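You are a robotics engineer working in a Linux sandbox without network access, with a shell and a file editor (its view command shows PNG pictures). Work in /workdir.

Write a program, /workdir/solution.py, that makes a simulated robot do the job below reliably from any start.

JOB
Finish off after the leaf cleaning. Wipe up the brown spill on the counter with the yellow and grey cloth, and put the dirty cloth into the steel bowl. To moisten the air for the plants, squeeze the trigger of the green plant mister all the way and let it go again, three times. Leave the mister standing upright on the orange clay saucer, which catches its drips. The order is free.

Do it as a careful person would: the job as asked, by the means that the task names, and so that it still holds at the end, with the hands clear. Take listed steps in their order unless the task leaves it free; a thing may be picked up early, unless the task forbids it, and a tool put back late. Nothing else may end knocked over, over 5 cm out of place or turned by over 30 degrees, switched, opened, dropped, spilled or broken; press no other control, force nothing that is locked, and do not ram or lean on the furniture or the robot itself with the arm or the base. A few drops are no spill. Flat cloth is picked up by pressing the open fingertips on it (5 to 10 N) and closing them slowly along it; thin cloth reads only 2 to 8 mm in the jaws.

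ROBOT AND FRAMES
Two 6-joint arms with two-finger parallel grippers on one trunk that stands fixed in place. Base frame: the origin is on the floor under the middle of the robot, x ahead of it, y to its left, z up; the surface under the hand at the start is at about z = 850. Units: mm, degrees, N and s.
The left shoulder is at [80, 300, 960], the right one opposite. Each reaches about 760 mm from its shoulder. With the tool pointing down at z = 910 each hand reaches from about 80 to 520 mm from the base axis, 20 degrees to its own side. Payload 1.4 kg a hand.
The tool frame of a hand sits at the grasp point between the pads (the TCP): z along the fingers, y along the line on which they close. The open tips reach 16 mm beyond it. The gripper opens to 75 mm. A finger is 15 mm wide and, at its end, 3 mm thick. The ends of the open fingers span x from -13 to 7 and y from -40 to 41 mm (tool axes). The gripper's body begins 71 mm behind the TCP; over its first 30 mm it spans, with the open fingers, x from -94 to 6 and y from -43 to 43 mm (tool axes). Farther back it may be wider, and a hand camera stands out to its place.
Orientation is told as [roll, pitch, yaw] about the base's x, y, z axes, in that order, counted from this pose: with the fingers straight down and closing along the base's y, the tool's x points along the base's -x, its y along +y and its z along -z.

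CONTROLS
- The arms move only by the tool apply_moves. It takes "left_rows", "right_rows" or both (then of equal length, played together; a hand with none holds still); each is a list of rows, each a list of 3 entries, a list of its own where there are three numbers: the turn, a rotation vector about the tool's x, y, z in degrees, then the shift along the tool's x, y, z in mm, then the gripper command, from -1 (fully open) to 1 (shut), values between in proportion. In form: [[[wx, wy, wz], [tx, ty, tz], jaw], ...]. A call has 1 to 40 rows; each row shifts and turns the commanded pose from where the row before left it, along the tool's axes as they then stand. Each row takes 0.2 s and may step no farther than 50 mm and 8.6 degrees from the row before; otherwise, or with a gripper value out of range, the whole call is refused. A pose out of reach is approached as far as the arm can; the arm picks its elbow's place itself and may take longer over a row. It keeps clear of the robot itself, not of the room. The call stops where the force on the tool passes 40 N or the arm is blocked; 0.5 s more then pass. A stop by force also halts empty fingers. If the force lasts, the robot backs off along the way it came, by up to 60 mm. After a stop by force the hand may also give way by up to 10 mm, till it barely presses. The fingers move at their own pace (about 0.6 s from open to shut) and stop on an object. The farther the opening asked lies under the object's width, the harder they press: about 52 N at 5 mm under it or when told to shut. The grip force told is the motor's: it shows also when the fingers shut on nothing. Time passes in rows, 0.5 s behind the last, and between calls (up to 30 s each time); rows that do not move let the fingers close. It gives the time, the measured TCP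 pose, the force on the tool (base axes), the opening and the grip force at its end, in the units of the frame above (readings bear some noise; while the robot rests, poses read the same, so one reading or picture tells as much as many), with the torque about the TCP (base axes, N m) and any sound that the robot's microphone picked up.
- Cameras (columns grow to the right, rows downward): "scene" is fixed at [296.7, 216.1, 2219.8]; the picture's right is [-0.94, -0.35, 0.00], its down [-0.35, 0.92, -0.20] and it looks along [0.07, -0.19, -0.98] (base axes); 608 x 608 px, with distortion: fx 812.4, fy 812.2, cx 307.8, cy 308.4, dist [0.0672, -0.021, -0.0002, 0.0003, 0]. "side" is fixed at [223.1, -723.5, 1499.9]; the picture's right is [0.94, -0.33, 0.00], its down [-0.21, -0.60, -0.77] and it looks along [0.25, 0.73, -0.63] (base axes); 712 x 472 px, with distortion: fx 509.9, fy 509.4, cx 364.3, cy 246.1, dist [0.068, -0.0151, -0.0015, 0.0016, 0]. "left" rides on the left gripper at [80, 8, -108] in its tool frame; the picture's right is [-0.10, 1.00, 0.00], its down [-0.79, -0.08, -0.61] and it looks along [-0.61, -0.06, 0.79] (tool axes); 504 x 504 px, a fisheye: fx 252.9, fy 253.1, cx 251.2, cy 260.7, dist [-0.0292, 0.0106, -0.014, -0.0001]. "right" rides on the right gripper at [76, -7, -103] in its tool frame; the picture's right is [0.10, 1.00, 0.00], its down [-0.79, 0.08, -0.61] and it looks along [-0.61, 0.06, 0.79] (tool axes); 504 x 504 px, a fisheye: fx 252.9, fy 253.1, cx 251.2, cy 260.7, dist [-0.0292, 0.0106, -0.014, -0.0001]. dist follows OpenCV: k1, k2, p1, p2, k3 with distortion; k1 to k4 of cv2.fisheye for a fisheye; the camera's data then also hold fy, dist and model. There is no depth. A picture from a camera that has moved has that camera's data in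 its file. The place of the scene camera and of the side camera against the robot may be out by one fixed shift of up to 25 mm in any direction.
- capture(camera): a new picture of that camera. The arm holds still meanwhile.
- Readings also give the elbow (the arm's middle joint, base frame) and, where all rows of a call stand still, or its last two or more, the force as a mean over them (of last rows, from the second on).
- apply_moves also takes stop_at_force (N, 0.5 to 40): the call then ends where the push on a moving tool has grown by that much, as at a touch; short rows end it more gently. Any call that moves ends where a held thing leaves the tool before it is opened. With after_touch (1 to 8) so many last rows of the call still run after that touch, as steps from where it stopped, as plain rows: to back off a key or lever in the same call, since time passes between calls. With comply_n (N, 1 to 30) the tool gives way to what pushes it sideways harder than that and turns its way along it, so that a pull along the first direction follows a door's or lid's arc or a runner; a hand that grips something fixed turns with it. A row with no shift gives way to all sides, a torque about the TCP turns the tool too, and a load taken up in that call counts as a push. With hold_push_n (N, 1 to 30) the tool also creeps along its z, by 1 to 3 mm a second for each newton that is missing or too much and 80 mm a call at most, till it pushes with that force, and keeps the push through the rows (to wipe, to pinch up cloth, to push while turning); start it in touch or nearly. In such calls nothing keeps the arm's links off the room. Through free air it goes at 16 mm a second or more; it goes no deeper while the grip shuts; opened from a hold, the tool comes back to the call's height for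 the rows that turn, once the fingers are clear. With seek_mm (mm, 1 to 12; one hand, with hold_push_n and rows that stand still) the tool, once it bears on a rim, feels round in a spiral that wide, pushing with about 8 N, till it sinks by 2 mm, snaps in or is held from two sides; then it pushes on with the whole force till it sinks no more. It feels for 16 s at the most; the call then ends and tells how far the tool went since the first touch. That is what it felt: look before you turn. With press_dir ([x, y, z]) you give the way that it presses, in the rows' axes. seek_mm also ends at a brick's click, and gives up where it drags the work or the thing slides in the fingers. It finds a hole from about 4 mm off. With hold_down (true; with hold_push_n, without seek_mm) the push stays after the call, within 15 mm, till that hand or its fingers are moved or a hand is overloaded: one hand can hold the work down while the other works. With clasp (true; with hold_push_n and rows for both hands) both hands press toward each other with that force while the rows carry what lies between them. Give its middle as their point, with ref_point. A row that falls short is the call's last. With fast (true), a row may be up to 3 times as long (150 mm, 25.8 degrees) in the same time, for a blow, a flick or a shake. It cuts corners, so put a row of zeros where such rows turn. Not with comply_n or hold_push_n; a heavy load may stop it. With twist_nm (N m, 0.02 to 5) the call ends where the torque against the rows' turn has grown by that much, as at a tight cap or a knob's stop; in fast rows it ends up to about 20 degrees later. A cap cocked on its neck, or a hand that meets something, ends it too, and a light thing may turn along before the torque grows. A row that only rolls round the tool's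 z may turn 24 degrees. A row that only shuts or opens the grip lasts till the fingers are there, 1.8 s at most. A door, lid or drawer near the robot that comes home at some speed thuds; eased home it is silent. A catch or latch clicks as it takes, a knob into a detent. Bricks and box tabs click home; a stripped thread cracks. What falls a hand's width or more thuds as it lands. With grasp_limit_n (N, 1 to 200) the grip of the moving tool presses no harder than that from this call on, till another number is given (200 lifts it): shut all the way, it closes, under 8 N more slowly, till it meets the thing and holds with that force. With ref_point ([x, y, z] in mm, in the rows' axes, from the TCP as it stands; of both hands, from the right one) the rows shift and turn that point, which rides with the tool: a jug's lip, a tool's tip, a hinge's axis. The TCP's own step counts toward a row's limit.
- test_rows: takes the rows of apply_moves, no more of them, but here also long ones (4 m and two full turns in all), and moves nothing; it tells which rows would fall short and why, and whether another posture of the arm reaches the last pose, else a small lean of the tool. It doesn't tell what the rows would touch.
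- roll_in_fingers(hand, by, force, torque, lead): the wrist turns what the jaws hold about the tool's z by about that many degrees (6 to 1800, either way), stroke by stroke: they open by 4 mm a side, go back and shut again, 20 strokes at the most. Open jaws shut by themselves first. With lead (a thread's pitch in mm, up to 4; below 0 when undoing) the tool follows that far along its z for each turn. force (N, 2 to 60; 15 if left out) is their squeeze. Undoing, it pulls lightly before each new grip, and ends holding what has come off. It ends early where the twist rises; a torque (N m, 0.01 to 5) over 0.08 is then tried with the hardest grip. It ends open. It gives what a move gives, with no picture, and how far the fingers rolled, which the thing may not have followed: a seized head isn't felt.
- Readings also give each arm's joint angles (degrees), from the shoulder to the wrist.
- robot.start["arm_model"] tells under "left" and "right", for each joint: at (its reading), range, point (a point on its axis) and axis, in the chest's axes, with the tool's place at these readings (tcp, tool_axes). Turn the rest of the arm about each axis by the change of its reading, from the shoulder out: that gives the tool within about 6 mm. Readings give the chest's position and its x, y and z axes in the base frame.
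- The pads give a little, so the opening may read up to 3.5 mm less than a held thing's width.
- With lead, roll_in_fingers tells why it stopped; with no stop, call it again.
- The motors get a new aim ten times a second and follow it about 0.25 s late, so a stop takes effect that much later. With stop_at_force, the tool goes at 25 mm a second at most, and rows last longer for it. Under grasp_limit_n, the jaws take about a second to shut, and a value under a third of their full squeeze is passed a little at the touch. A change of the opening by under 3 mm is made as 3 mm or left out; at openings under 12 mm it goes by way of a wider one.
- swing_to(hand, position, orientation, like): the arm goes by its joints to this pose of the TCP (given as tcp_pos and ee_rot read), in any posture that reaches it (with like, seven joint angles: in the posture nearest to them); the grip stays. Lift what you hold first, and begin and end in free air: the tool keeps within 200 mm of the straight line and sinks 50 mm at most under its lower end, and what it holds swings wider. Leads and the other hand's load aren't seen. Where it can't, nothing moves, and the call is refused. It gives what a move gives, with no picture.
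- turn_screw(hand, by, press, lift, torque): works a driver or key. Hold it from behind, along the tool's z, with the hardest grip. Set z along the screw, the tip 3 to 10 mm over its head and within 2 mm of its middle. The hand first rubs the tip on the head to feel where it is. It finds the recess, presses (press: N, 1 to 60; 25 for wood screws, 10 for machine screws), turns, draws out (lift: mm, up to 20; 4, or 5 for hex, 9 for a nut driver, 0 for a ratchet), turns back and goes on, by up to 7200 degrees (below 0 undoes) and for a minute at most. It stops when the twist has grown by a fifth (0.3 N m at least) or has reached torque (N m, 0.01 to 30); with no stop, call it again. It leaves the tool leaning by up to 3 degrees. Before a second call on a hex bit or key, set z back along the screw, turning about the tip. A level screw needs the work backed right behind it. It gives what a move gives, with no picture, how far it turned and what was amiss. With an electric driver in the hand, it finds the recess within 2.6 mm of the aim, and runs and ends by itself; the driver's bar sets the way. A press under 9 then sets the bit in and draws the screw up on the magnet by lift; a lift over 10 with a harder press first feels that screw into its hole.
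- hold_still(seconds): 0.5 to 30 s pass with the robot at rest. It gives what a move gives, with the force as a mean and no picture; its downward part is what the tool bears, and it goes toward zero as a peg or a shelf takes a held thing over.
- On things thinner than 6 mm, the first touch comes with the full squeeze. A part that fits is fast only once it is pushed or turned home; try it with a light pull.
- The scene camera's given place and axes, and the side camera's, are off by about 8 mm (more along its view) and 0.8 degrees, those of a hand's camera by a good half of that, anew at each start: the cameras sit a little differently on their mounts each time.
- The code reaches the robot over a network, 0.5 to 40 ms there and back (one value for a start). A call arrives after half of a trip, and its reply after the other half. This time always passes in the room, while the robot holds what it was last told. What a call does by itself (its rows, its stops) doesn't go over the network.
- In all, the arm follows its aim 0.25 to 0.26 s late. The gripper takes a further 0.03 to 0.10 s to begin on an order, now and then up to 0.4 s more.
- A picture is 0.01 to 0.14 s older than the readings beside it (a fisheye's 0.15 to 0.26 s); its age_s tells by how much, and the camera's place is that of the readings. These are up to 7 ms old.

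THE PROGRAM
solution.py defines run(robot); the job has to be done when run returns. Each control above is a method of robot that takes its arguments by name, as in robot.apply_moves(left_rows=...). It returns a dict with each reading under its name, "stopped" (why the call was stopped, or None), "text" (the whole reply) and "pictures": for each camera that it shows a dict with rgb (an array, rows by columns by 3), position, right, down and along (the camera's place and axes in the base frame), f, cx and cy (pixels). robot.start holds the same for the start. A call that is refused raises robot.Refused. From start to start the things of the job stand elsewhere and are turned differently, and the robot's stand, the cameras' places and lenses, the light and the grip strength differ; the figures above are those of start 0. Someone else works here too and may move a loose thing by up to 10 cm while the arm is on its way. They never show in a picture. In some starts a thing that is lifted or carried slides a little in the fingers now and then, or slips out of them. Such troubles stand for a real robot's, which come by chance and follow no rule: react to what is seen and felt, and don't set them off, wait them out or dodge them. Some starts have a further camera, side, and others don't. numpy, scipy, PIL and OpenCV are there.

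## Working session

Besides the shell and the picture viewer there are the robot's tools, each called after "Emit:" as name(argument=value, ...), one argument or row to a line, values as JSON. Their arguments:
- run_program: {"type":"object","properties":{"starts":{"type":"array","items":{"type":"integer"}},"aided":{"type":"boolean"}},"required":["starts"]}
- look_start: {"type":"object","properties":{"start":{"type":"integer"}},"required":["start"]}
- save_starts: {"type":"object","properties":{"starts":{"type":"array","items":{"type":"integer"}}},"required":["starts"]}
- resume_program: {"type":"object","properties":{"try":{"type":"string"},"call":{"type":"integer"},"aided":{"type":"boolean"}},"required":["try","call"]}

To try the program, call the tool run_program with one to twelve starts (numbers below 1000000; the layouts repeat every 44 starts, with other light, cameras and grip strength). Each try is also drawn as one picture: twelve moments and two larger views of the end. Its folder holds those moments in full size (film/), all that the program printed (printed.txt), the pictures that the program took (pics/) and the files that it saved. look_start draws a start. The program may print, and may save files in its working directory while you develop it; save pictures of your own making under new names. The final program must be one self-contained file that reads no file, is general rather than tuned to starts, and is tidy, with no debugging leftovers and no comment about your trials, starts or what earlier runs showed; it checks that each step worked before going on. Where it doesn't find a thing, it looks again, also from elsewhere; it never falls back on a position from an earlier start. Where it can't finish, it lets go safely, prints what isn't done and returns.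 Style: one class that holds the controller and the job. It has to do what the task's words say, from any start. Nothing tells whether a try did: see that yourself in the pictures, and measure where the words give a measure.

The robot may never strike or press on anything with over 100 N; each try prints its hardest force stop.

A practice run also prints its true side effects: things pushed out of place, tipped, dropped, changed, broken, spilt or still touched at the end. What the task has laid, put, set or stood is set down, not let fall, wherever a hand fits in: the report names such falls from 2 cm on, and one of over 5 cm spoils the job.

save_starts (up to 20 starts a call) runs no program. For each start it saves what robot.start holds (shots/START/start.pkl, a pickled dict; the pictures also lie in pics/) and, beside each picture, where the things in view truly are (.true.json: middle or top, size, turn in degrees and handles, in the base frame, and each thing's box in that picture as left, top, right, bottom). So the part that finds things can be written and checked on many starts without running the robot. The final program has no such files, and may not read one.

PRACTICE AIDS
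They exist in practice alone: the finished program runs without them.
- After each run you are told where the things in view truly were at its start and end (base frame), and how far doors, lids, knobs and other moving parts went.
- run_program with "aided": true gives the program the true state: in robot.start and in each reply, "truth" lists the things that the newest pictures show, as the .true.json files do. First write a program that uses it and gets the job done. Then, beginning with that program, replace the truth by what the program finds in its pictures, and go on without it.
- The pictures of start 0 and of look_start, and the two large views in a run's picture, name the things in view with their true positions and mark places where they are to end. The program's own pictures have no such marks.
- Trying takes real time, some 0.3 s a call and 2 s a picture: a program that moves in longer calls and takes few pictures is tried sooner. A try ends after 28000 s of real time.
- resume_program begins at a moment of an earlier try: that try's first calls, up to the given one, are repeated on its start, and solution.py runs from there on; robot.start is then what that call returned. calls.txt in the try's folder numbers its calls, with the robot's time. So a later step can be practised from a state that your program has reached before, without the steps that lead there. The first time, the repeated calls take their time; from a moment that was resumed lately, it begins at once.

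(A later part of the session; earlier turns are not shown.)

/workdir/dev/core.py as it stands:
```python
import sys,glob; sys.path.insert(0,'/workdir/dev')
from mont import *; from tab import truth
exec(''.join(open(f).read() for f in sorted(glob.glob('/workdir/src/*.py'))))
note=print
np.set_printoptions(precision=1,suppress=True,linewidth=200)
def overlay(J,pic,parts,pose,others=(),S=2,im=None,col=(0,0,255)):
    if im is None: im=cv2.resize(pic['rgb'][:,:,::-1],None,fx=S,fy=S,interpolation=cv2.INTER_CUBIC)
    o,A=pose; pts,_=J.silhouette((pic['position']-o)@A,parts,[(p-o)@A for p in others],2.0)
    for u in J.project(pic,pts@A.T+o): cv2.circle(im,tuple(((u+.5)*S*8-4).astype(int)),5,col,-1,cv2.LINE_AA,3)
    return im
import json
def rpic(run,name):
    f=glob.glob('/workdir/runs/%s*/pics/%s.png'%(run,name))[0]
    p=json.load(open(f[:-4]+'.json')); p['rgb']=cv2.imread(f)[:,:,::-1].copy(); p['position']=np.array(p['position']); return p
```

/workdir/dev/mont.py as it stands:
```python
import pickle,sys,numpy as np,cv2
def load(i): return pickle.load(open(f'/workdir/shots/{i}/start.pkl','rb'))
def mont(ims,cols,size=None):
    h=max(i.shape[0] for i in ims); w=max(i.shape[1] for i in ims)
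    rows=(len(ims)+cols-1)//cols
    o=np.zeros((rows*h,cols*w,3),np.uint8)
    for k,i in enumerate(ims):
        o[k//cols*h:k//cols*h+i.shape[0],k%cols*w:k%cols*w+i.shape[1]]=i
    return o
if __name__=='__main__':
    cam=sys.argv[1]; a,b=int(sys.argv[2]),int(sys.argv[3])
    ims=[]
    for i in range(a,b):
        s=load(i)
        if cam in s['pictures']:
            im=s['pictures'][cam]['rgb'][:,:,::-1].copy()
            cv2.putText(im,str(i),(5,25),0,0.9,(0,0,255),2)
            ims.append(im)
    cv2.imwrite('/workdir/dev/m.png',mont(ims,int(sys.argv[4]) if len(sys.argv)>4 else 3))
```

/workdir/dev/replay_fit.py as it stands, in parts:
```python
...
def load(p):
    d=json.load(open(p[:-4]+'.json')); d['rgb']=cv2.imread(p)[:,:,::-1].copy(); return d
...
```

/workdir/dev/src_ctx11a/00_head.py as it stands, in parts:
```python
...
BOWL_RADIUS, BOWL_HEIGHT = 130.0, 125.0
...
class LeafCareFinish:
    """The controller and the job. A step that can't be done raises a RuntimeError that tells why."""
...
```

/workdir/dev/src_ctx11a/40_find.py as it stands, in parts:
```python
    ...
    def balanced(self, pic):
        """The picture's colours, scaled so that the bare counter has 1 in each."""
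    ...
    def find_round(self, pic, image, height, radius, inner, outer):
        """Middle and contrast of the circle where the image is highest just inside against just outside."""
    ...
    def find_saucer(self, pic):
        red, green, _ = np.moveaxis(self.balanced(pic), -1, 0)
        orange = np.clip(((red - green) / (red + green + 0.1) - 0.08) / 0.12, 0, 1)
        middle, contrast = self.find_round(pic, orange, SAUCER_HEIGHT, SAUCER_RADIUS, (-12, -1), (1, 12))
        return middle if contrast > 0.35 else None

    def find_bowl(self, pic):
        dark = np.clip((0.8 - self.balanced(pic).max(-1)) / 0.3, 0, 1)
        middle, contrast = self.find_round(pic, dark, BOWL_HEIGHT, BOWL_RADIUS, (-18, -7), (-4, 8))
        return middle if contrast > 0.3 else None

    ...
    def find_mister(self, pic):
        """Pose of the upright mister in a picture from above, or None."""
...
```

Emit:
run_program(
  starts=[1034,1035,1036,1038,1039,1040,1041,1042],
)

```text
start 1034: the program ran to its end; ended at 216 s after 159 calls; force stops 0; side effects: none; picture: runs/062_start1034/film.png
truly, at the start (base frame, mm): microfibre cloth middle [457.0, 190.0, 856.0], its own corners [[582.0, 112.0, 853.0], [598.0, 179.0, 858.0], [346.0, 129.0, 859.0], [323.0, 117.0, 854.0]], 57% lying open; steel mixing bowl middle [420.0, -221.0, 912.0], turned -174.0 degrees; trigger of the mister middle [660.0, 79.0, 1030.0], turned to -0.0 degrees (shut 0.0, open 20.0); plant mister middle [660.0, 40.0, 931.0], turned -90.0 degrees; plant saucer middle [724.0, -244.0, 864.0], turned 61.0 degrees; mid-height leaf at the front of the middle plant middle [543.0, 451.0, 1011.0], turned to 0.0 degrees (shut 0.0, open 55.0); wilted leaf middle [608.0, 420.0,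 975.0], turned -90.0 degrees; largest low leaf at the front of the middle plant middle [560.0, 486.0, 988.0], turned to 0.0 degrees (shut 0.0, open 55.0); mid-height leaf at the front right of the middle p middle [624.0, 410.0, 1004.0], turned to 0.3 degrees (shut 0.0, open 55.0); long leaf of the back plant middle [630.0, 280.0, 1054.0], turned to 0.4 degrees (shut 0.0, open 55.0); stalk of the mid-height leaf at the front of the m middle [595.0, 479.0, 1003.0], turned to 0.1 degrees (shut 0.0, open -45.0); stalk of the largest low leaf at the front of the  middle [602.0, 488.0, 979.0], turned to 0.0 degrees (shut 0.0, open -45.0); second largest low leaf at the front of the middle middle [578.0, 513.0, 982.0], turned to -0.0 degrees (shut 0.0, open 55.0); smallest low leaf at the front of the middle plant middle [621.0, 470.0, 984.0], turned to 0.0 degrees (shut 0.0, open 55.0); stalk of the mid-height leaf at the front right of middle [635.0, 451.0, 989.0], turned to 0.0 degrees (shut 0.0, open -45.0); stalk of the smallest low leaf at the front of the middle [631.0, 478.0, 973.0], turned to -0.0 degrees (shut 0.0, open 45.0)
truly, at the end (base frame, mm): microfibre cloth middle [404.0, -221.0, 887.0], its own corners [[391.0, -257.0, 857.0], [436.0, -231.0, 857.0], [322.0, -202.0, 907.0], [338.0, -212.0, 893.0]], 18% lying open; steel mixing bowl middle [420.0, -221.0, 912.0], turned -174.0 degrees; trigger of the mister middle [706.0, -214.0, 1038.0], turned to -0.0 degrees (shut 0.0, open 20.0); plant mister middle [719.0, -251.0, 939.0], turned -71.0 degrees; plant saucer middle [724.0, -244.0, 864.0], turned 61.0 degrees; mid-height leaf at the front of the middle plant middle [543.0, 451.0, 1011.0], turned to 0.0 degrees (shut 0.0, open 55.0); dark leaf of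 the left plant middle [501.0, 563.0, 1040.0], turned to 0.8 degrees (shut 0.0, open 55.0); low leaf at the front right of the left plant middle [380.0, 609.0, 952.0], turned to 0.5 degrees (shut 0.0, open 55.0); mid-height leaf at the front right of the left pla middle [439.0, 631.0, 1027.0], turned to 0.0 degrees (shut 0.0, open 55.0); wilted leaf middle [608.0, 420.0, 975.0], turned -90.0 degrees; high leaf at the front of the middle plant middle [569.0, 521.0, 1029.0], turned to 0.1 degrees (shut 0.0, open 55.0); stalk of the mid-height leaf at the front of the m middle [595.0, 479.0, 1003.0], turned to 0.1 degrees (shut 0.0, open -45.0); second largest low leaf at the front of the middle middle [578.0, 513.0, 982.0], turned to -0.0 degrees (shut 0.0, open 55.0); mid-height leaf at the front right of the middle p middle [624.0, 410.0, 1004.0], turned to 0.3 degrees (shut 0.0, open 55.0); long leaf of the back plant middle [630.0, 280.0, 1054.0], turned to 0.4 degrees (shut 0.0, open 55.0); stalk of the largest low leaf at the front of the  middle [602.0, 488.0, 979.0], turned to 0.0 degrees (shut 0.0, open -45.0)
truly, parts that move: trigger of the mister turns from 0 (shut) to 20 (open) degrees: -0 at the start, -0 to 20 on the way, -0 at the end; mid-height leaf at the front of the middle plant turns from 0 (shut) to 55 (open) degrees: 0 at the start, 0 to 0 on the way, 0 at the end; largest low leaf at the front of the middle plant turns from 0 (shut) to 55 (open) degrees: 0 at the start, 0 to 0 on the way, 0 at the end; mid-height leaf at the front right of the middle p turns from 0 (shut) to 55 (open) degrees: 0.3 at the start, 0.3 to 0.3 on the way, 0.3 at the end; long leaf of the back plant turns from 0 (shut) to 55 (open) degrees: 0.4 at the start, 0.4 to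 0.4 on the way, 0.4 at the end; stalk of the mid-height leaf at the front of the m turns from 0 (shut) to -45 (open) degrees: 0.1 at the start, 0.1 to 0.1 on the way, 0.1 at the end; stalk of the largest low leaf at the front of the  turns from 0 (shut) to -45 (open) degrees: 0 at the start, 0 to 0 on the way, 0 at the end; second largest low leaf at the front of the middle turns from 0 (shut) to 55 (open) degrees: -0 at the start, -0 to -0 on the way, -0 at the end

start 1035: the program ran to its end; ended at 560 s after 544 calls; force stops 0; side effects: none; picture: runs/062_start1035/film.png
truly, at the start (base frame, mm): microfibre cloth middle [457.0, 140.0, 856.0], its own corners [[582.0, 62.0, 853.0], [598.0, 129.0, 858.0], [346.0, 79.0, 859.0], [323.0, 67.0, 854.0]], 57% lying open; steel mixing bowl middle [487.0, -277.0, 912.0], turned -178.0 degrees; trigger of the mister middle [660.0, 29.0, 1030.0], turned to -0.0 degrees (shut 0.0, open 20.0); plant mister middle [660.0, -10.0, 931.0], turned -90.0 degrees; plant saucer middle [739.0, -268.0, 864.0], turned -117.0 degrees; mid-height leaf at the front of the middle plant middle [543.0, 401.0, 1011.0], turned to 0.0 degrees (shut 0.0, open 55.0); low leaf at the front right of the left plant middle [380.0, 559.0, 952.0], turned to 0.5 degrees (shut 0.0, open 55.0); dark leaf of the left plant middle [501.0, 513.0, 1040.0], turned to 0.8 degrees (shut 0.0, open 55.0); largest low leaf at the front of the middle plant middle [560.0, 436.0, 988.0], turned to 0.0 degrees (shut 0.0, open 55.0); wilted leaf middle [608.0, 370.0, 975.0], turned -90.0 degrees; mid-height leaf at the front right of the left pla middle [439.0, 581.0, 1027.0], turned to 0.0 degrees (shut 0.0, open 55.0); high leaf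 at the front of the middle plant middle [569.0, 471.0, 1029.0], turned to 0.1 degrees (shut 0.0, open 55.0); stalk of the mid-height leaf at the front of the m middle [595.0, 429.0, 1003.0], turned to 0.1 degrees (shut 0.0, open -45.0); second largest low leaf at the front of the middle middle [578.0, 463.0, 982.0], turned to -0.0 degrees (shut 0.0, open 55.0); mid-height leaf at the front right of the middle p middle [624.0, 360.0, 1004.0], turned to 0.3 degrees (shut 0.0, open 55.0); stalk of the largest low leaf at the front of the  middle [602.0, 438.0, 979.0], turned to 0.0 degrees (shut 0.0, open -45.0)
truly, at the end (base frame, mm): microfibre cloth middle [475.0, -282.0, 887.0], its own corners [[433.0, -272.0, 857.0], [434.0, -306.0, 866.0], [429.0, -249.0, 876.0], [434.0, -253.0, 861.0]], 15% lying open; steel mixing bowl middle [487.0, -277.0, 912.0], turned -178.0 degrees; trigger of the mister middle [660.0, 29.0, 1030.0], turned to -0.0 degrees (shut 0.0, open 20.0); plant mister middle [660.0, -10.0, 931.0], turned -90.0 degrees; plant saucer middle [739.0, -268.0, 864.0], turned -117.0 degrees; low leaf at the front right of the left plant middle [380.0, 559.0, 952.0], turned to 0.5 degrees (shut 0.0, open 55.0); dark leaf of the left plant middle [501.0, 513.0, 1040.0], turned to 0.8 degrees (shut 0.0, open 55.0); mid-height leaf at the front of the middle plant middle [543.0, 401.0, 1011.0], turned to 0.0 degrees (shut 0.0, open 55.0); mid-height leaf at the front right of the left pla middle [439.0, 581.0, 1027.0], turned to 0.0 degrees (shut 0.0, open 55.0); largest low leaf at the front of the middle plant middle [560.0, 436.0, 988.0], turned to 0.0 degrees (shut 0.0, open 55.0); smaller high leaf at the front of the left plant middle [386.0, 633.0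, 1077.0], turned to 0.1 degrees (shut 0.0, open 55.0); high leaf at the front of the middle plant middle [569.0, 471.0, 1029.0], turned to 0.1 degrees (shut 0.0, open 55.0); second largest low leaf at the front of the middle middle [578.0, 463.0, 982.0], turned to -0.0 degrees (shut 0.0, open 55.0); wilted leaf middle [608.0, 370.0, 975.0], turned -90.0 degrees; stalk of the mid-height leaf at the front of the m middle [595.0, 429.0, 1003.0], turned to 0.1 degrees (shut 0.0, open -45.0); stalk of the low leaf at the front right of the le middle [472.0, 614.0, 985.0], turned to 0.2 degrees (shut 0.0, open -45.0)
truly, parts that move: trigger of the mister turns from 0 (shut) to 20 (open) degrees: -0 at the start, -0 to -0 on the way, -0 at the end; mid-height leaf at the front of the middle plant turns from 0 (shut) to 55 (open) degrees: 0 at the start, 0 to 0 on the way, 0 at the end; low leaf at the front right of the left plant turns from 0 (shut) to 55 (open) degrees: 0.5 at the start, 0.5 to 0.5 on the way, 0.5 at the end; dark leaf of the left plant turns from 0 (shut) to 55 (open) degrees: 0.8 at the start, 0.8 to 0.8 on the way, 0.8 at the end; largest low leaf at the front of the middle plant turns from 0 (shut) to 55 (open) degrees: 0 at the start, 0 to 0 on the way, 0 at the end; mid-height leaf at the front right of the left pla turns from 0 (shut) to 55 (open) degrees: 0 at the start, 0 to 0 on the way, 0 at the end; high leaf at the front of the middle plant turns from 0 (shut) to 55 (open) degrees: 0.1 at the start, 0.1 to 0.1 on the way, 0.1 at the end; stalk of the mid-height leaf at the front of the m turns from 0 (shut) to -45 (open) degrees: 0.1 at the start, 0.1 to 0.1 on the way, 0.1 at the end
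Not done: misting (the trigger was squeezed only 0 times)
Not done: mister on the saucer (the mister is not on the saucer)

start 1036: the program ran to its end; ended at 212 s after 151 calls; force stops 0; side effects: none; picture: runs/062_start1036/film.png
truly, at the start (base frame, mm): microfibre cloth middle [457.0, 190.0, 856.0], its own corners [[582.0, 112.0, 853.0], [598.0, 179.0, 858.0], [346.0, 129.0, 859.0], [323.0, 117.0, 854.0]], 57% lying open; steel mixing bowl middle [475.0, -212.0, 912.0], turned -79.0 degrees; trigger of the mister middle [660.0, 79.0, 1030.0], turned to -0.0 degrees (shut 0.0, open 20.0); plant mister middle [660.0, 40.0, 931.0], turned -90.0 degrees; plant saucer middle [792.0, -167.0, 864.0], turned 100.0 degrees; mid-height leaf at the front of the middle plant middle [543.0, 451.0, 1011.0], turned to 0.0 degrees (shut 0.0, open 55.0); wilted leaf middle [608.0, 420.0, 975.0], turned -90.0 degrees; largest low leaf at the front of the middle plant middle [560.0, 486.0, 988.0], turned to 0.0 degrees (shut 0.0, open 55.0); mid-height leaf at the front right of the middle p middle [624.0, 410.0, 1004.0], turned to 0.3 degrees (shut 0.0, open 55.0); long leaf of the back plant middle [630.0, 280.0, 1054.0], turned to 0.4 degrees (shut 0.0, open 55.0); stalk of the mid-height leaf at the front of the m middle [595.0, 479.0, 1003.0], turned to 0.1 degrees (shut 0.0, open -45.0); stalk of the largest low leaf at the front of the  middle [602.0, 488.0, 979.0], turned to 0.0 degrees (shut 0.0, open -45.0); second largest low leaf at the front of the middle middle [578.0, 513.0, 982.0], turned to -0.0 degrees (shut 0.0, open 55.0); smallest low leaf at the front of the middle plant middle [621.0, 470.0, 984.0], turned to 0.0 degrees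 (shut 0.0, open 55.0); stalk of the mid-height leaf at the front right of middle [635.0, 451.0, 989.0], turned to 0.0 degrees (shut 0.0, open -45.0); stalk of the smallest low leaf at the front of the middle [631.0, 478.0, 973.0], turned to -0.0 degrees (shut 0.0, open 45.0)
truly, at the end (base frame, mm): microfibre cloth middle [449.0, -213.0, 891.0], its own corners [[447.0, -260.0, 865.0], [435.0, -228.0, 859.0], [395.0, -170.0, 896.0], [416.0, -198.0, 865.0]], 16% lying open; steel mixing bowl middle [475.0, -212.0, 912.0], turned -79.0 degrees; trigger of the mister middle [779.0, -124.0, 1038.0], turned to -0.0 degrees (shut 0.0, open 20.0); plant mister middle [786.0, -162.0, 939.0], turned -79.0 degrees; plant saucer middle [792.0, -167.0, 864.0], turned 100.0 degrees; mid-height leaf at the front of the middle plant middle [543.0, 451.0, 1011.0], turned to 0.0 degrees (shut 0.0, open 55.0); dark leaf of the left plant middle [501.0, 563.0, 1040.0], turned to 0.8 degrees (shut 0.0, open 55.0); low leaf at the front right of the left plant middle [380.0, 609.0, 952.0], turned to 0.5 degrees (shut 0.0, open 55.0); wilted leaf middle [608.0, 420.0, 975.0], turned -90.0 degrees; high leaf at the front of the middle plant middle [569.0, 521.0, 1029.0], turned to 0.1 degrees (shut 0.0, open 55.0); stalk of the mid-height leaf at the front of the m middle [595.0, 479.0, 1003.0], turned to 0.1 degrees (shut 0.0, open -45.0); mid-height leaf at the front right of the middle p middle [624.0, 410.0, 1004.0], turned to 0.3 degrees (shut 0.0, open 55.0); long leaf of the back plant middle [630.0, 280.0, 1054.0], turned to 0.4 degrees (shut 0.0, open 55.0); stalk of the high leaf at the front of the middle  middle [609.0, 504.0, 1004.0], turned to 0.0 degrees (shut 0.0,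 open -45.0); high leaf at the front right of the middle plant middle [635.0, 455.0, 1031.0], turned to 0.0 degrees (shut 0.0, open 55.0); high leaf at the front left of the middle plant middle [622.0, 510.0, 1027.0], turned to 0.0 degrees (shut 0.0, open 55.0)
truly, parts that move: trigger of the mister turns from 0 (shut) to 20 (open) degrees: -0 at the start, -0 to 20 on the way, -0 at the end; mid-height leaf at the front of the middle plant turns from 0 (shut) to 55 (open) degrees: 0 at the start, 0 to 0 on the way, 0 at the end; largest low leaf at the front of the middle plant turns from 0 (shut) to 55 (open) degrees: 0 at the start, 0 to 0 on the way, 0 at the end; mid-height leaf at the front right of the middle p turns from 0 (shut) to 55 (open) degrees: 0.3 at the start, 0.3 to 0.3 on the way, 0.3 at the end; long leaf of the back plant turns from 0 (shut) to 55 (open) degrees: 0.4 at the start, 0.4 to 0.4 on the way, 0.4 at the end; stalk of the mid-height leaf at the front of the m turns from 0 (shut) to -45 (open) degrees: 0.1 at the start, 0.1 to 0.1 on the way, 0.1 at the end; stalk of the largest low leaf at the front of the  turns from 0 (shut) to -45 (open) degrees: 0 at the start, 0 to 0 on the way, 0 at the end; second largest low leaf at the front of the middle turns from 0 (shut) to 55 (open) degrees: -0 at the start, -0 to -0 on the way, -0 at the end

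start 1038: the program ran to its end; ended at 211 s after 152 calls; force stops 0; side effects: none; picture: runs/062_start1038/film.png
truly, at the start (base frame, mm): microfibre cloth middle [457.0, 190.0, 856.0], its own corners [[582.0, 112.0, 853.0], [598.0, 179.0, 858.0], [346.0, 129.0, 859.0], [323.0, 117.0, 854.0]], 57% lying open; steel mixing bowl middle [400.0, -216.0, 912.0], turned -175.0 degrees; trigger of the mister middle [660.0, 79.0, 1030.0], turned to -0.0 degrees (shut 0.0, open 20.0); plant mister middle [660.0, 40.0, 931.0], turned -90.0 degrees; plant saucer middle [800.0, -143.0, 864.0], turned 53.0 degrees; mid-height leaf at the front of the middle plant middle [543.0, 451.0, 1011.0], turned to 0.0 degrees (shut 0.0, open 55.0); wilted leaf middle [608.0, 420.0, 975.0], turned -90.0 degrees; largest low leaf at the front of the middle plant middle [560.0, 486.0, 988.0], turned to 0.0 degrees (shut 0.0, open 55.0); mid-height leaf at the front right of the middle p middle [624.0, 410.0, 1004.0], turned to 0.3 degrees (shut 0.0, open 55.0); long leaf of the back plant middle [630.0, 280.0, 1054.0], turned to 0.4 degrees (shut 0.0, open 55.0); stalk of the mid-height leaf at the front of the m middle [595.0, 479.0, 1003.0], turned to 0.1 degrees (shut 0.0, open -45.0); stalk of the largest low leaf at the front of the  middle [602.0, 488.0, 979.0], turned to 0.0 degrees (shut 0.0, open -45.0); second largest low leaf at the front of the middle middle [578.0, 513.0, 982.0], turned to -0.0 degrees (shut 0.0, open 55.0); smallest low leaf at the front of the middle plant middle [621.0, 470.0, 984.0], turned to 0.0 degrees (shut 0.0, open 55.0); stalk of the mid-height leaf at the front right of middle [635.0, 451.0, 989.0], turned to 0.0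 degrees (shut 0.0, open -45.0); stalk of the smallest low leaf at the front of the middle [631.0, 478.0, 973.0], turned to -0.0 degrees (shut 0.0, open 45.0)
truly, at the end (base frame, mm): microfibre cloth middle [381.0, -213.0, 885.0], its own corners [[344.0, -234.0, 862.0], [401.0, -265.0, 858.0], [317.0, -189.0, 892.0], [353.0, -191.0, 857.0]], 17% lying open; steel mixing bowl middle [400.0, -216.0, 912.0], turned -175.0 degrees; trigger of the mister middle [784.0, -107.0, 1038.0], turned to -0.0 degrees (shut 0.0, open 20.0); plant mister middle [791.0, -146.0, 939.0], turned -79.0 degrees; plant saucer middle [800.0, -143.0, 864.0], turned 53.0 degrees; mid-height leaf at the front of the middle plant middle [543.0, 451.0, 1011.0], turned to 0.0 degrees (shut 0.0, open 55.0); dark leaf of the left plant middle [501.0, 563.0, 1040.0], turned to 0.8 degrees (shut 0.0, open 55.0); low leaf at the front right of the left plant middle [380.0, 609.0, 952.0], turned to 0.5 degrees (shut 0.0, open 55.0); largest low leaf at the front of the middle plant middle [560.0, 486.0, 988.0], turned to 0.0 degrees (shut 0.0, open 55.0); wilted leaf middle [608.0, 420.0, 975.0], turned -90.0 degrees; high leaf at the front of the middle plant middle [569.0, 521.0, 1029.0], turned to 0.1 degrees (shut 0.0, open 55.0); stalk of the mid-height leaf at the front of the m middle [595.0, 479.0, 1003.0], turned to 0.1 degrees (shut 0.0, open -45.0); second largest low leaf at the front of the middle middle [578.0, 513.0, 982.0], turned to -0.0 degrees (shut 0.0, open 55.0); mid-height leaf at the front right of the middle p middle [624.0, 410.0, 1004.0], turned to 0.3 degrees (shut 0.0, open 55.0); smaller high leaf at the front of the left plant middle [386.0, 683.0, 1077.0], turned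 to 0.1 degrees (shut 0.0, open 55.0); long leaf of the back plant middle [630.0, 280.0, 1054.0], turned to 0.4 degrees (shut 0.0, open 55.0)
truly, parts that move: trigger of the mister turns from 0 (shut) to 20 (open) degrees: -0 at the start, -0 to 20 on the way, -0 at the end; mid-height leaf at the front of the middle plant turns from 0 (shut) to 55 (open) degrees: 0 at the start, 0 to 0 on the way, 0 at the end; largest low leaf at the front of the middle plant turns from 0 (shut) to 55 (open) degrees: 0 at the start, 0 to 0 on the way, 0 at the end; mid-height leaf at the front right of the middle p turns from 0 (shut) to 55 (open) degrees: 0.3 at the start, 0.3 to 0.3 on the way, 0.3 at the end; long leaf of the back plant turns from 0 (shut) to 55 (open) degrees: 0.4 at the start, 0.4 to 0.4 on the way, 0.4 at the end; stalk of the mid-height leaf at the front of the m turns from 0 (shut) to -45 (open) degrees: 0.1 at the start, 0.1 to 0.1 on the way, 0.1 at the end; stalk of the largest low leaf at the front of the  turns from 0 (shut) to -45 (open) degrees: 0 at the start, 0 to 0 on the way, 0 at the end; second largest low leaf at the front of the middle turns from 0 (shut) to 55 (open) degrees: -0 at the start, -0 to -0 on the way, -0 at the end

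start 1039: the program ran to its end; ended at 224 s after 156 calls; force stops 0; side effects: none; picture: runs/062_start1039/film.png
truly, at the start (base frame, mm): microfibre cloth middle [457.0, 140.0, 856.0], its own corners [[582.0, 62.0, 853.0], [598.0, 129.0, 858.0], [346.0, 79.0, 859.0], [323.0, 67.0, 854.0]], 57% lying open; steel mixing bowl middle [471.0, -267.0, 912.0], turned 91.0 degrees; trigger of the mister middle [660.0, 29.0, 1030.0], turned to -0.0 degrees (shut 0.0, open 20.0); plant mister middle [660.0, -10.0, 931.0], turned -90.0 degrees; plant saucer middle [827.0, -197.0, 864.0], turned 159.0 degrees; mid-height leaf at the front of the middle plant middle [543.0, 401.0, 1011.0], turned to 0.0 degrees (shut 0.0, open 55.0); low leaf at the front right of the left plant middle [380.0, 559.0, 952.0], turned to 0.5 degrees (shut 0.0, open 55.0); dark leaf of the left plant middle [501.0, 513.0, 1040.0], turned to 0.8 degrees (shut 0.0, open 55.0); largest low leaf at the front of the middle plant middle [560.0, 436.0, 988.0], turned to 0.0 degrees (shut 0.0, open 55.0); wilted leaf middle [608.0, 370.0, 975.0], turned -90.0 degrees; mid-height leaf at the front right of the left pla middle [439.0, 581.0, 1027.0], turned to 0.0 degrees (shut 0.0, open 55.0); high leaf at the front of the middle plant middle [569.0, 471.0, 1029.0], turned to 0.1 degrees (shut 0.0, open 55.0); stalk of the mid-height leaf at the front of the m middle [595.0, 429.0, 1003.0], turned to 0.1 degrees (shut 0.0, open -45.0); second largest low leaf at the front of the middle middle [578.0, 463.0, 982.0], turned to -0.0 degrees (shut 0.0, open 55.0); mid-height leaf at the front right of the middle p middle [624.0, 360.0, 1004.0], turned to 0.3 degrees (shut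 0.0, open 55.0); stalk of the largest low leaf at the front of the  middle [602.0, 438.0, 979.0], turned to 0.0 degrees (shut 0.0, open -45.0)
truly, at the end (base frame, mm): microfibre cloth middle [450.0, -263.0, 883.0], its own corners [[433.0, -307.0, 859.0], [454.0, -280.0, 862.0], [420.0, -230.0, 866.0], [452.0, -235.0, 856.0]], 18% lying open; steel mixing bowl middle [471.0, -267.0, 912.0], turned 91.0 degrees; trigger of the mister middle [810.0, -159.0, 1038.0], turned to -0.0 degrees (shut 0.0, open 20.0); plant mister middle [816.0, -198.0, 939.0], turned -81.0 degrees; plant saucer middle [827.0, -197.0, 864.0], turned 159.0 degrees; low leaf at the front right of the left plant middle [380.0, 559.0, 952.0], turned to 0.5 degrees (shut 0.0, open 55.0); dark leaf of the left plant middle [501.0, 513.0, 1040.0], turned to 0.8 degrees (shut 0.0, open 55.0); mid-height leaf at the front of the middle plant middle [543.0, 401.0, 1011.0], turned to 0.0 degrees (shut 0.0, open 55.0); mid-height leaf at the front right of the left pla middle [439.0, 581.0, 1027.0], turned to 0.0 degrees (shut 0.0, open 55.0); smaller high leaf at the front of the left plant middle [386.0, 633.0, 1077.0], turned to 0.1 degrees (shut 0.0, open 55.0); largest low leaf at the front of the middle plant middle [560.0, 436.0, 988.0], turned to 0.0 degrees (shut 0.0, open 55.0); high leaf at the front of the middle plant middle [569.0, 471.0, 1029.0], turned to 0.1 degrees (shut 0.0, open 55.0); second largest low leaf at the front of the middle middle [578.0, 463.0, 982.0], turned to -0.0 degrees (shut 0.0, open 55.0); wilted leaf middle [608.0, 370.0, 975.0], turned -90.0 degrees; stalk of the mid-height leaf at the front of the m middle [595.0, 429.0, 1003.0], turned to 0.1 degrees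 (shut 0.0, open -45.0); stalk of the low leaf at the front right of the le middle [472.0, 614.0, 985.0], turned to 0.2 degrees (shut 0.0, open -45.0)
truly, parts that move: trigger of the mister turns from 0 (shut) to 20 (open) degrees: -0 at the start, -0 to 20 on the way, -0 at the end; mid-height leaf at the front of the middle plant turns from 0 (shut) to 55 (open) degrees: 0 at the start, 0 to 0 on the way, 0 at the end; low leaf at the front right of the left plant turns from 0 (shut) to 55 (open) degrees: 0.5 at the start, 0.5 to 0.5 on the way, 0.5 at the end; dark leaf of the left plant turns from 0 (shut) to 55 (open) degrees: 0.8 at the start, 0.8 to 0.8 on the way, 0.8 at the end; largest low leaf at the front of the middle plant turns from 0 (shut) to 55 (open) degrees: 0 at the start, 0 to 0 on the way, 0 at the end; mid-height leaf at the front right of the left pla turns from 0 (shut) to 55 (open) degrees: 0 at the start, 0 to 0 on the way, 0 at the end; high leaf at the front of the middle plant turns from 0 (shut) to 55 (open) degrees: 0.1 at the start, 0.1 to 0.1 on the way, 0.1 at the end; stalk of the mid-height leaf at the front of the m turns from 0 (shut) to -45 (open) degrees: 0.1 at the start, 0.1 to 0.1 on the way, 0.1 at the end

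start 1040: the program ran to its end; ended at 200 s after 155 calls; force stops 0; side effects: none; picture: runs/062_start1040/film.png
truly, at the start (base frame, mm): microfibre cloth middle [457.0, 190.0, 856.0], its own corners [[582.0, 112.0, 853.0], [598.0, 179.0, 858.0], [346.0, 129.0, 859.0], [323.0, 117.0, 854.0]], 57% lying open; steel mixing bowl middle [450.0, -220.0, 912.0], turned -90.0 degrees; trigger of the mister middle [660.0, 79.0, 1030.0], turned to -0.0 degrees (shut 0.0, open 20.0); plant mister middle [660.0, 40.0, 931.0], turned -90.0 degrees; plant saucer middle [695.0, -241.0, 864.0], turned 63.0 degrees; mid-height leaf at the front of the middle plant middle [543.0, 451.0, 1011.0], turned to 0.0 degrees (shut 0.0, open 55.0); wilted leaf middle [608.0, 420.0, 975.0], turned -90.0 degrees; largest low leaf at the front of the middle plant middle [560.0, 486.0, 988.0], turned to 0.0 degrees (shut 0.0, open 55.0); long leaf of the back plant middle [630.0, 280.0, 1054.0], turned to 0.4 degrees (shut 0.0, open 55.0); dark leaf of the left plant middle [501.0, 563.0, 1040.0], turned to 0.8 degrees (shut 0.0, open 55.0); low leaf at the front right of the left plant middle [380.0, 609.0, 952.0], turned to 0.5 degrees (shut 0.0, open 55.0); mid-height leaf at the front right of the middle p middle [624.0, 410.0, 1004.0], turned to 0.3 degrees (shut 0.0, open 55.0); stalk of the mid-height leaf at the front of the m middle [595.0, 479.0, 1003.0], turned to 0.1 degrees (shut 0.0, open -45.0); high leaf at the front of the middle plant middle [569.0, 521.0, 1029.0], turned to 0.1 degrees (shut 0.0, open 55.0); second largest low leaf at the front of the middle middle [578.0, 513.0, 982.0], turned to -0.0 degrees (shut 0.0, open 55.0); stalk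 of the largest low leaf at the front of the  middle [602.0, 488.0, 979.0], turned to 0.0 degrees (shut 0.0, open -45.0)
truly, at the end (base frame, mm): microfibre cloth middle [435.0, -226.0, 884.0], its own corners [[418.0, -246.0, 857.0], [414.0, -238.0, 862.0], [373.0, -208.0, 890.0], [369.0, -188.0, 894.0]], 17% lying open; steel mixing bowl middle [450.0, -220.0, 912.0], turned -90.0 degrees; trigger of the mister middle [665.0, -215.0, 1038.0], turned to -0.0 degrees (shut 0.0, open 20.0); plant mister middle [693.0, -243.0, 939.0], turned -44.0 degrees; plant saucer middle [695.0, -241.0, 864.0], turned 63.0 degrees; mid-height leaf at the front of the middle plant middle [543.0, 451.0, 1011.0], turned to 0.0 degrees (shut 0.0, open 55.0); dark leaf of the left plant middle [501.0, 563.0, 1040.0], turned to 0.8 degrees (shut 0.0, open 55.0); mid-height leaf at the front right of the left pla middle [439.0, 631.0, 1027.0], turned to 0.0 degrees (shut 0.0, open 55.0); high leaf at the front of the middle plant middle [569.0, 521.0, 1029.0], turned to 0.1 degrees (shut 0.0, open 55.0); wilted leaf middle [608.0, 420.0, 975.0], turned -90.0 degrees; stalk of the mid-height leaf at the front of the m middle [595.0, 479.0, 1003.0], turned to 0.1 degrees (shut 0.0, open -45.0); second largest low leaf at the front of the middle middle [578.0, 513.0, 982.0], turned to -0.0 degrees (shut 0.0, open 55.0); smaller high leaf at the front of the left plant middle [386.0, 683.0, 1077.0], turned to 0.1 degrees (shut 0.0, open 55.0); mid-height leaf at the front right of the middle p middle [624.0, 410.0, 1004.0], turned to 0.3 degrees (shut 0.0, open 55.0); long leaf of the back plant middle [630.0, 280.0, 1054.0], turned to 0.4 degrees (shut 0.0, open 55.0); stalk of the high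 leaf at the front of the middle  middle [609.0, 504.0, 1004.0], turned to 0.0 degrees (shut 0.0, open -45.0)
truly, parts that move: trigger of the mister turns from 0 (shut) to 20 (open) degrees: -0 at the start, -0 to 20 on the way, -0 at the end; mid-height leaf at the front of the middle plant turns from 0 (shut) to 55 (open) degrees: 0 at the start, 0 to 0 on the way, 0 at the end; largest low leaf at the front of the middle plant turns from 0 (shut) to 55 (open) degrees: 0 at the start, 0 to 0 on the way, 0 at the end; long leaf of the back plant turns from 0 (shut) to 55 (open) degrees: 0.4 at the start, 0.4 to 0.4 on the way, 0.4 at the end; dark leaf of the left plant turns from 0 (shut) to 55 (open) degrees: 0.8 at the start, 0.8 to 0.8 on the way, 0.8 at the end; low leaf at the front right of the left plant turns from 0 (shut) to 55 (open) degrees: 0.5 at the start, 0.5 to 0.5 on the way, 0.5 at the end; mid-height leaf at the front right of the middle p turns from 0 (shut) to 55 (open) degrees: 0.3 at the start, 0.3 to 0.3 on the way, 0.3 at the end; stalk of the mid-height leaf at the front of the m turns from 0 (shut) to -45 (open) degrees: 0.1 at the start, 0.1 to 0.1 on the way, 0.1 at the end

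start 1041: the program ran to its end; ended at 194 s after 149 calls; force stops 0; side effects: none; picture: runs/062_start1041/film.png
truly, at the start (base frame, mm): microfibre cloth middle [457.0, 190.0, 856.0], its own corners [[582.0, 112.0, 853.0], [598.0, 179.0, 858.0], [346.0, 129.0, 859.0], [323.0, 117.0, 854.0]], 57% lying open; steel mixing bowl middle [414.0, -218.0, 912.0], turned -3.0 degrees; trigger of the mister middle [660.0, 79.0, 1030.0], turned to -0.0 degrees (shut 0.0, open 20.0); plant mister middle [660.0, 40.0, 931.0], turned -90.0 degrees; plant saucer middle [670.0, -141.0, 864.0], turned 139.0 degrees; mid-height leaf at the front of the middle plant middle [543.0, 451.0, 1011.0], turned to 0.0 degrees (shut 0.0, open 55.0); wilted leaf middle [608.0, 420.0, 975.0], turned -90.0 degrees; largest low leaf at the front of the middle plant middle [560.0, 486.0, 988.0], turned to 0.0 degrees (shut 0.0, open 55.0); mid-height leaf at the front right of the middle p middle [624.0, 410.0, 1004.0], turned to 0.3 degrees (shut 0.0, open 55.0); long leaf of the back plant middle [630.0, 280.0, 1054.0], turned to 0.4 degrees (shut 0.0, open 55.0); stalk of the mid-height leaf at the front of the m middle [595.0, 479.0, 1003.0], turned to 0.1 degrees (shut 0.0, open -45.0); stalk of the largest low leaf at the front of the  middle [602.0, 488.0, 979.0], turned to 0.0 degrees (shut 0.0, open -45.0); second largest low leaf at the front of the middle middle [578.0, 513.0, 982.0], turned to -0.0 degrees (shut 0.0, open 55.0); smallest low leaf at the front of the middle plant middle [621.0, 470.0, 984.0], turned to 0.0 degrees (shut 0.0, open 55.0); stalk of the mid-height leaf at the front right of middle [635.0, 451.0, 989.0], turned to 0.0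 degrees (shut 0.0, open -45.0); stalk of the smallest low leaf at the front of the middle [631.0, 478.0, 973.0], turned to -0.0 degrees (shut 0.0, open 45.0)
truly, at the end (base frame, mm): microfibre cloth middle [398.0, -220.0, 886.0], its own corners [[336.0, -199.0, 885.0], [366.0, -269.0, 874.0], [338.0, -183.0, 900.0], [352.0, -178.0, 881.0]], 17% lying open; steel mixing bowl middle [414.0, -218.0, 912.0], turned -3.0 degrees; trigger of the mister middle [675.0, -102.0, 1038.0], turned to -0.0 degrees (shut 0.0, open 20.0); plant mister middle [661.0, -139.0, 939.0], turned -111.0 degrees; plant saucer middle [670.0, -141.0, 864.0], turned 139.0 degrees; mid-height leaf at the front of the middle plant middle [543.0, 451.0, 1011.0], turned to 0.0 degrees (shut 0.0, open 55.0); dark leaf of the left plant middle [501.0, 563.0, 1040.0], turned to 0.8 degrees (shut 0.0, open 55.0); largest low leaf at the front of the middle plant middle [560.0, 486.0, 988.0], turned to 0.0 degrees (shut 0.0, open 55.0); wilted leaf middle [608.0, 420.0, 975.0], turned -90.0 degrees; high leaf at the front of the middle plant middle [569.0, 521.0, 1029.0], turned to 0.1 degrees (shut 0.0, open 55.0); stalk of the mid-height leaf at the front of the m middle [595.0, 479.0, 1003.0], turned to 0.1 degrees (shut 0.0, open -45.0); second largest low leaf at the front of the middle middle [578.0, 513.0, 982.0], turned to -0.0 degrees (shut 0.0, open 55.0); mid-height leaf at the front right of the middle p middle [624.0, 410.0, 1004.0], turned to 0.3 degrees (shut 0.0, open 55.0); long leaf of the back plant middle [630.0, 280.0, 1054.0], turned to 0.4 degrees (shut 0.0, open 55.0); high leaf at the front right of the middle plant middle [635.0, 455.0, 1031.0], turned to 0.0 degrees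 (shut 0.0, open 55.0); stalk of the mid-height leaf at the front right of middle [635.0, 451.0, 989.0], turned to 0.0 degrees (shut 0.0, open -45.0)
truly, parts that move: trigger of the mister turns from 0 (shut) to 20 (open) degrees: -0 at the start, -0 to 20 on the way, -0 at the end; mid-height leaf at the front of the middle plant turns from 0 (shut) to 55 (open) degrees: 0 at the start, 0 to 0 on the way, 0 at the end; largest low leaf at the front of the middle plant turns from 0 (shut) to 55 (open) degrees: 0 at the start, 0 to 0 on the way, 0 at the end; mid-height leaf at the front right of the middle p turns from 0 (shut) to 55 (open) degrees: 0.3 at the start, 0.3 to 0.3 on the way, 0.3 at the end; long leaf of the back plant turns from 0 (shut) to 55 (open) degrees: 0.4 at the start, 0.4 to 0.4 on the way, 0.4 at the end; stalk of the mid-height leaf at the front of the m turns from 0 (shut) to -45 (open) degrees: 0.1 at the start, 0.1 to 0.1 on the way, 0.1 at the end; stalk of the largest low leaf at the front of the  turns from 0 (shut) to -45 (open) degrees: 0 at the start, 0 to 0 on the way, 0 at the end; second largest low leaf at the front of the middle turns from 0 (shut) to 55 (open) degrees: -0 at the start, -0 to -0 on the way, -0 at the end

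start 1042: the program ran to its end; ended at 201 s after 149 calls; force stops 0; side effects: none; picture: runs/062_start1042/film.png
truly, at the start (base frame, mm): microfibre cloth middle [457.0, 190.0, 856.0], its own corners [[582.0, 112.0, 853.0], [598.0, 179.0, 858.0], [346.0, 129.0, 859.0], [323.0, 117.0, 854.0]], 57% lying open; steel mixing bowl middle [408.0, -206.0, 912.0], turned -89.0 degrees; trigger of the mister middle [660.0, 79.0, 1030.0], turned to -0.0 degrees (shut 0.0, open 20.0); plant mister middle [660.0, 40.0, 931.0], turned -90.0 degrees; plant saucer middle [718.0, -217.0, 864.0], turned -37.0 degrees; mid-height leaf at the front of the middle plant middle [543.0, 451.0, 1011.0], turned to 0.0 degrees (shut 0.0, open 55.0); wilted leaf middle [608.0, 420.0, 975.0], turned -90.0 degrees; largest low leaf at the front of the middle plant middle [560.0, 486.0, 988.0], turned to 0.0 degrees (shut 0.0, open 55.0); mid-height leaf at the front right of the middle p middle [624.0, 410.0, 1004.0], turned to 0.3 degrees (shut 0.0, open 55.0); long leaf of the back plant middle [630.0, 280.0, 1054.0], turned to 0.4 degrees (shut 0.0, open 55.0); stalk of the mid-height leaf at the front of the m middle [595.0, 479.0, 1003.0], turned to 0.1 degrees (shut 0.0, open -45.0); stalk of the largest low leaf at the front of the  middle [602.0, 488.0, 979.0], turned to 0.0 degrees (shut 0.0, open -45.0); second largest low leaf at the front of the middle middle [578.0, 513.0, 982.0], turned to -0.0 degrees (shut 0.0, open 55.0); smallest low leaf at the front of the middle plant middle [621.0, 470.0, 984.0], turned to 0.0 degrees (shut 0.0, open 55.0); stalk of the mid-height leaf at the front right of middle [635.0, 451.0, 989.0], turned to 0.0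 degrees (shut 0.0, open -45.0); stalk of the smallest low leaf at the front of the middle [631.0, 478.0, 973.0], turned to -0.0 degrees (shut 0.0, open 45.0)
truly, at the end (base frame, mm): microfibre cloth middle [387.0, -200.0, 887.0], its own corners [[376.0, -217.0, 857.0], [410.0, -265.0, 862.0], [316.0, -197.0, 897.0], [361.0, -194.0, 856.0]], 17% lying open; steel mixing bowl middle [408.0, -206.0, 912.0], turned -89.0 degrees; trigger of the mister middle [702.0, -180.0, 1038.0], turned to -0.0 degrees (shut 0.0, open 20.0); plant mister middle [712.0, -218.0, 939.0], turned -74.0 degrees; plant saucer middle [718.0, -217.0, 864.0], turned -37.0 degrees; mid-height leaf at the front of the middle plant middle [543.0, 451.0, 1011.0], turned to 0.0 degrees (shut 0.0, open 55.0); dark leaf of the left plant middle [501.0, 563.0, 1040.0], turned to 0.8 degrees (shut 0.0, open 55.0); low leaf at the front right of the left plant middle [380.0, 609.0, 952.0], turned to 0.5 degrees (shut 0.0, open 55.0); mid-height leaf at the front right of the left pla middle [439.0, 631.0, 1027.0], turned to 0.0 degrees (shut 0.0, open 55.0); wilted leaf middle [608.0, 420.0, 975.0], turned -90.0 degrees; high leaf at the front of the middle plant middle [569.0, 521.0, 1029.0], turned to 0.1 degrees (shut 0.0, open 55.0); stalk of the mid-height leaf at the front of the m middle [595.0, 479.0, 1003.0], turned to 0.1 degrees (shut 0.0, open -45.0); mid-height leaf at the front right of the middle p middle [624.0, 410.0, 1004.0], turned to 0.3 degrees (shut 0.0, open 55.0); smaller high leaf at the front of the left plant middle [386.0, 683.0, 1077.0], turned to 0.1 degrees (shut 0.0, open 55.0); long leaf of the back plant middle [630.0, 280.0, 1054.0], turned to 0.4 degrees (shut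 0.0, open 55.0); stalk of the high leaf at the front of the middle  middle [609.0, 504.0, 1004.0], turned to 0.0 degrees (shut 0.0, open -45.0)
truly, parts that move: trigger of the mister turns from 0 (shut) to 20 (open) degrees: -0 at the start, -0 to 20 on the way, -0 at the end; mid-height leaf at the front of the middle plant turns from 0 (shut) to 55 (open) degrees: 0 at the start, 0 to 0 on the way, 0 at the end; largest low leaf at the front of the middle plant turns from 0 (shut) to 55 (open) degrees: 0 at the start, 0 to 0 on the way, 0 at the end; mid-height leaf at the front right of the middle p turns from 0 (shut) to 55 (open) degrees: 0.3 at the start, 0.3 to 0.3 on the way, 0.3 at the end; long leaf of the back plant turns from 0 (shut) to 55 (open) degrees: 0.4 at the start, 0.4 to 0.4 on the way, 0.4 at the end; stalk of the mid-height leaf at the front of the m turns from 0 (shut) to -45 (open) degrees: 0.1 at the start, 0.1 to 0.1 on the way, 0.1 at the end; stalk of the largest low leaf at the front of the  turns from 0 (shut) to -45 (open) degrees: 0 at the start, 0 to 0 on the way, 0 at the end; second largest low leaf at the front of the middle turns from 0 (shut) to 55 (open) degrees: -0 at the start, -0 to -0 on the way, -0 at the end
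```

View /workdir/runs/062_start1035/film.png

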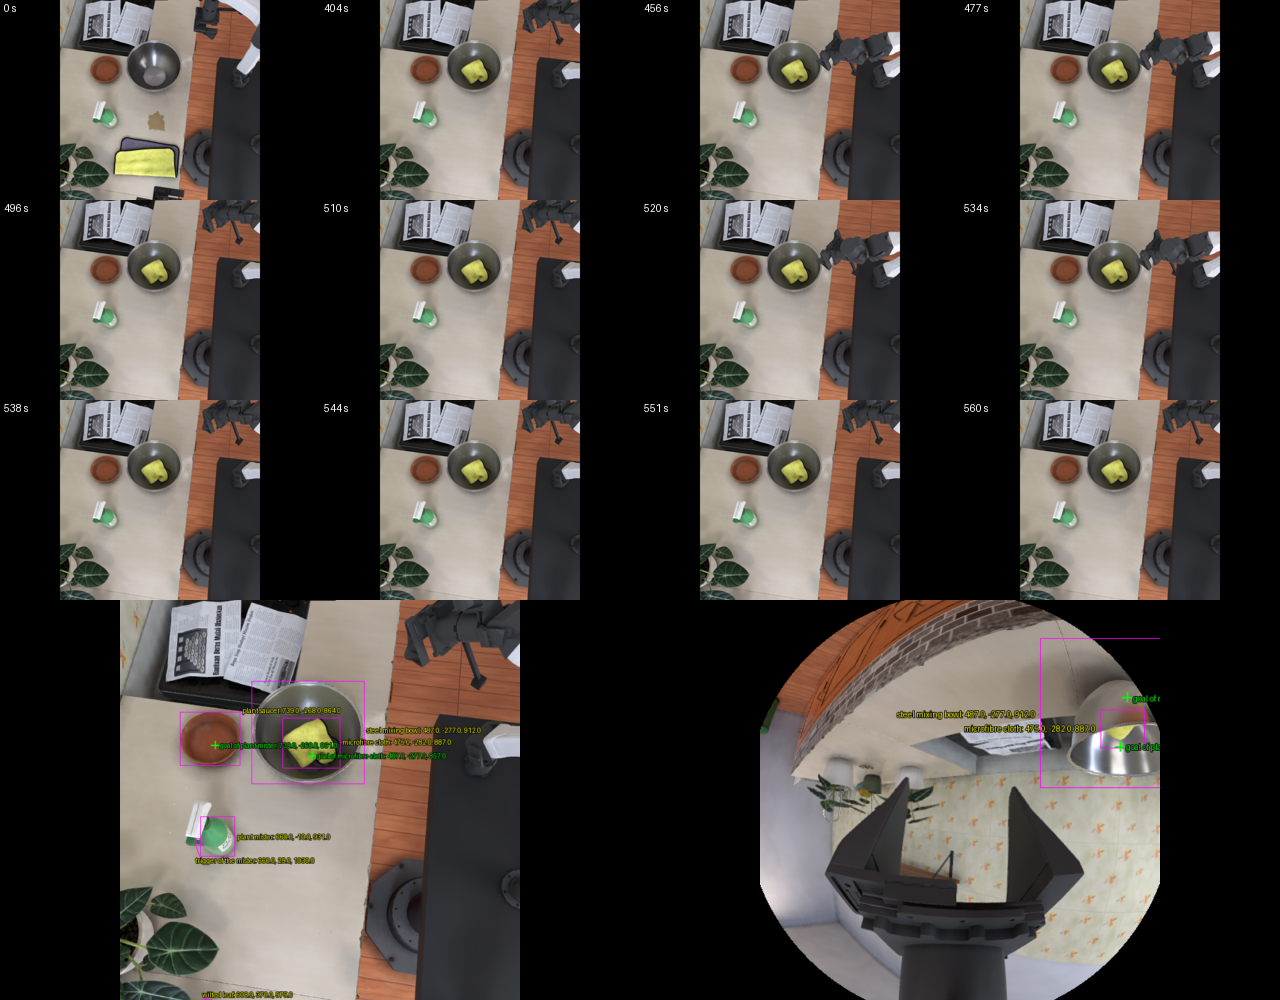

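```bash
cd /workdir; head -24 runs/062_start1035/calls.txt | cut -c1-110; ls runs/062_start1035/pics/*.png | head -30 | xargs -n1 basename | tr '\n' ' '; cat dev/show.py
```

```text
1 0.1 s capture
2 0.4 s capture
3 3.3 s apply_moves
4 6.6 s apply_moves
5 6.6 s capture
6 7.0 s capture
7 9.0 s apply_moves
8 9.1 s capture
9 9.4 s capture
10 11.9 s apply_moves
11 11.9 s capture
12 12.3 s capture
13 14.4 s apply_moves
14 14.4 s capture
15 14.8 s capture
16 17.2 s apply_moves
17 17.2 s capture
18 17.6 s capture
19 19.6 s apply_moves
20 19.6 s capture
21 20.0 s capture
22 22.4 s apply_moves
23 22.4 s capture
24 22.8 s capture
000_left.png 000_right.png 000_scene.png 000_side.png 001_scene.png 002_scene.png 006_scene.png 007_side.png 009_scene.png 010_scene.png 012_scene.png 013_side.png 015_scene.png 016_scene.png 018_scene.png 019_side.png 021_scene.png 022_scene.png 024_scene.png 025_side.png 027_scene.png 028_scene.png 030_scene.png 031_side.png 033_scene.png 034_scene.png 036_scene.png 037_side.png 039_scene.png 040_scene.png import sys,glob,cv2,numpy as np
sys.path.insert(0,'/workdir/dev')
from mont import mont
# show.py rundir cam [cols] [first] [last] [scale]
d=glob.glob('/workdir/runs/'+sys.argv[1]+'*')[0]
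fs=sorted(glob.glob(d+'/pics/*'+sys.argv[2]+'.png'))
a=sys.argv[3:]
cols=int(a[0]) if a else 3
if len(a)>2: fs=fs[int(a[1]):int(a[2])]
sc=float(a[3]) if len(a)>3 else 1
ims=[]
for f in fs:
    im=cv2.resize(cv2.imread(f),None,fx=sc,fy=sc,interpolation=cv2.INTER_CUBIC if sc>1 else cv2.INTER_AREA); cv2.putText(im,f.split('/')[-1][:-4],(5,20),0,0.6,(0,0,255),2); ims.append(im)
cv2.imwrite('/workdir/dev/m.png',mont(ims,cols))
```

```bash
cd /workdir && cat > dev/t.py <<'E'
exec(open('/workdir/dev/core.py').read())
import os
class R: pass
r=R(); r.start=load(0); J=LeafCareFinish(r)
run='062_start1035'
for n in ('000_scene','001_scene','002_scene','006_scene','007_side','009_scene','010_scene','012_scene','013_side'):
    p=rpic(run,n); m=J.find_mister(p)
    dark = np.clip((0.8 - J.balanced(p).max(-1)) / 0.3, 0, 1)
    print(n,'bowl',J.find_bowl(p),J.find_round(p, dark, BOWL_HEIGHT, BOWL_RADIUS, (-18, -7), (-4, 8)),'saucer',J.find_saucer(p),'mister',None if m is None else (m[0],round(np.degrees(np.arctan2(m[1][1,0],m[1][0,0])))))
print(rpic(run,'001_scene')['position'])
E
python dev/t.py
```

```text
000_scene bowl [ 490.  -288.2  850. ] (array([ 490. , -288.2,  850. ]), np.float32(0.87239987)) saucer [ 748.8 -281.2  850. ] mister None
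001_scene bowl [ 490.  -288.2  850. ] (array([ 490. , -288.2,  850. ]), np.float32(0.87161016)) saucer [ 748.8 -281.2  850. ] mister None
002_scene bowl [ 490.  -288.2  850. ] (array([ 490. , -288.2,  850. ]), np.float32(0.872587)) saucer [ 748.8 -281.2  850. ] mister None
006_scene bowl [ 490.  -288.2  850. ] (array([ 490. , -288.2,  850. ]), np.float32(0.8762778)) saucer [ 748. -281.  850.] mister None
007_side bowl [ 475.4 -265.4  850. ] (array([ 475.4, -265.4,  850. ]), np.float32(0.7141561)) saucer [ 729.  -255.5  850. ] mister (array([650.3,  10.4, 850. ]), 90)
009_scene bowl [ 490.  -288.2  850. ] (array([ 490. , -288.2,  850. ]), np.float32(0.8628772)) saucer [ 748.8 -281.2  850. ] mister None
010_scene bowl [ 490.  -288.2  850. ] (array([ 490. , -288.2,  850. ]), np.float32(0.86375594)) saucer [ 748.8 -281.2  850. ] mister None
012_scene bowl [ 490.  -288.2  850. ] (array([ 490. , -288.2,  850. ]), np.float32(0.8763131)) saucer [ 748. -281.  850.] mister None
013_side bowl [ 475.4 -265.4  850. ] (array([ 475.4, -265.4,  850. ]), np.float32(0.714149)) saucer [ 729.  -255.5  850. ] mister (array([650.3,  10. , 850. ]), 90)
[ 383.2  208.3 1916.7]
```

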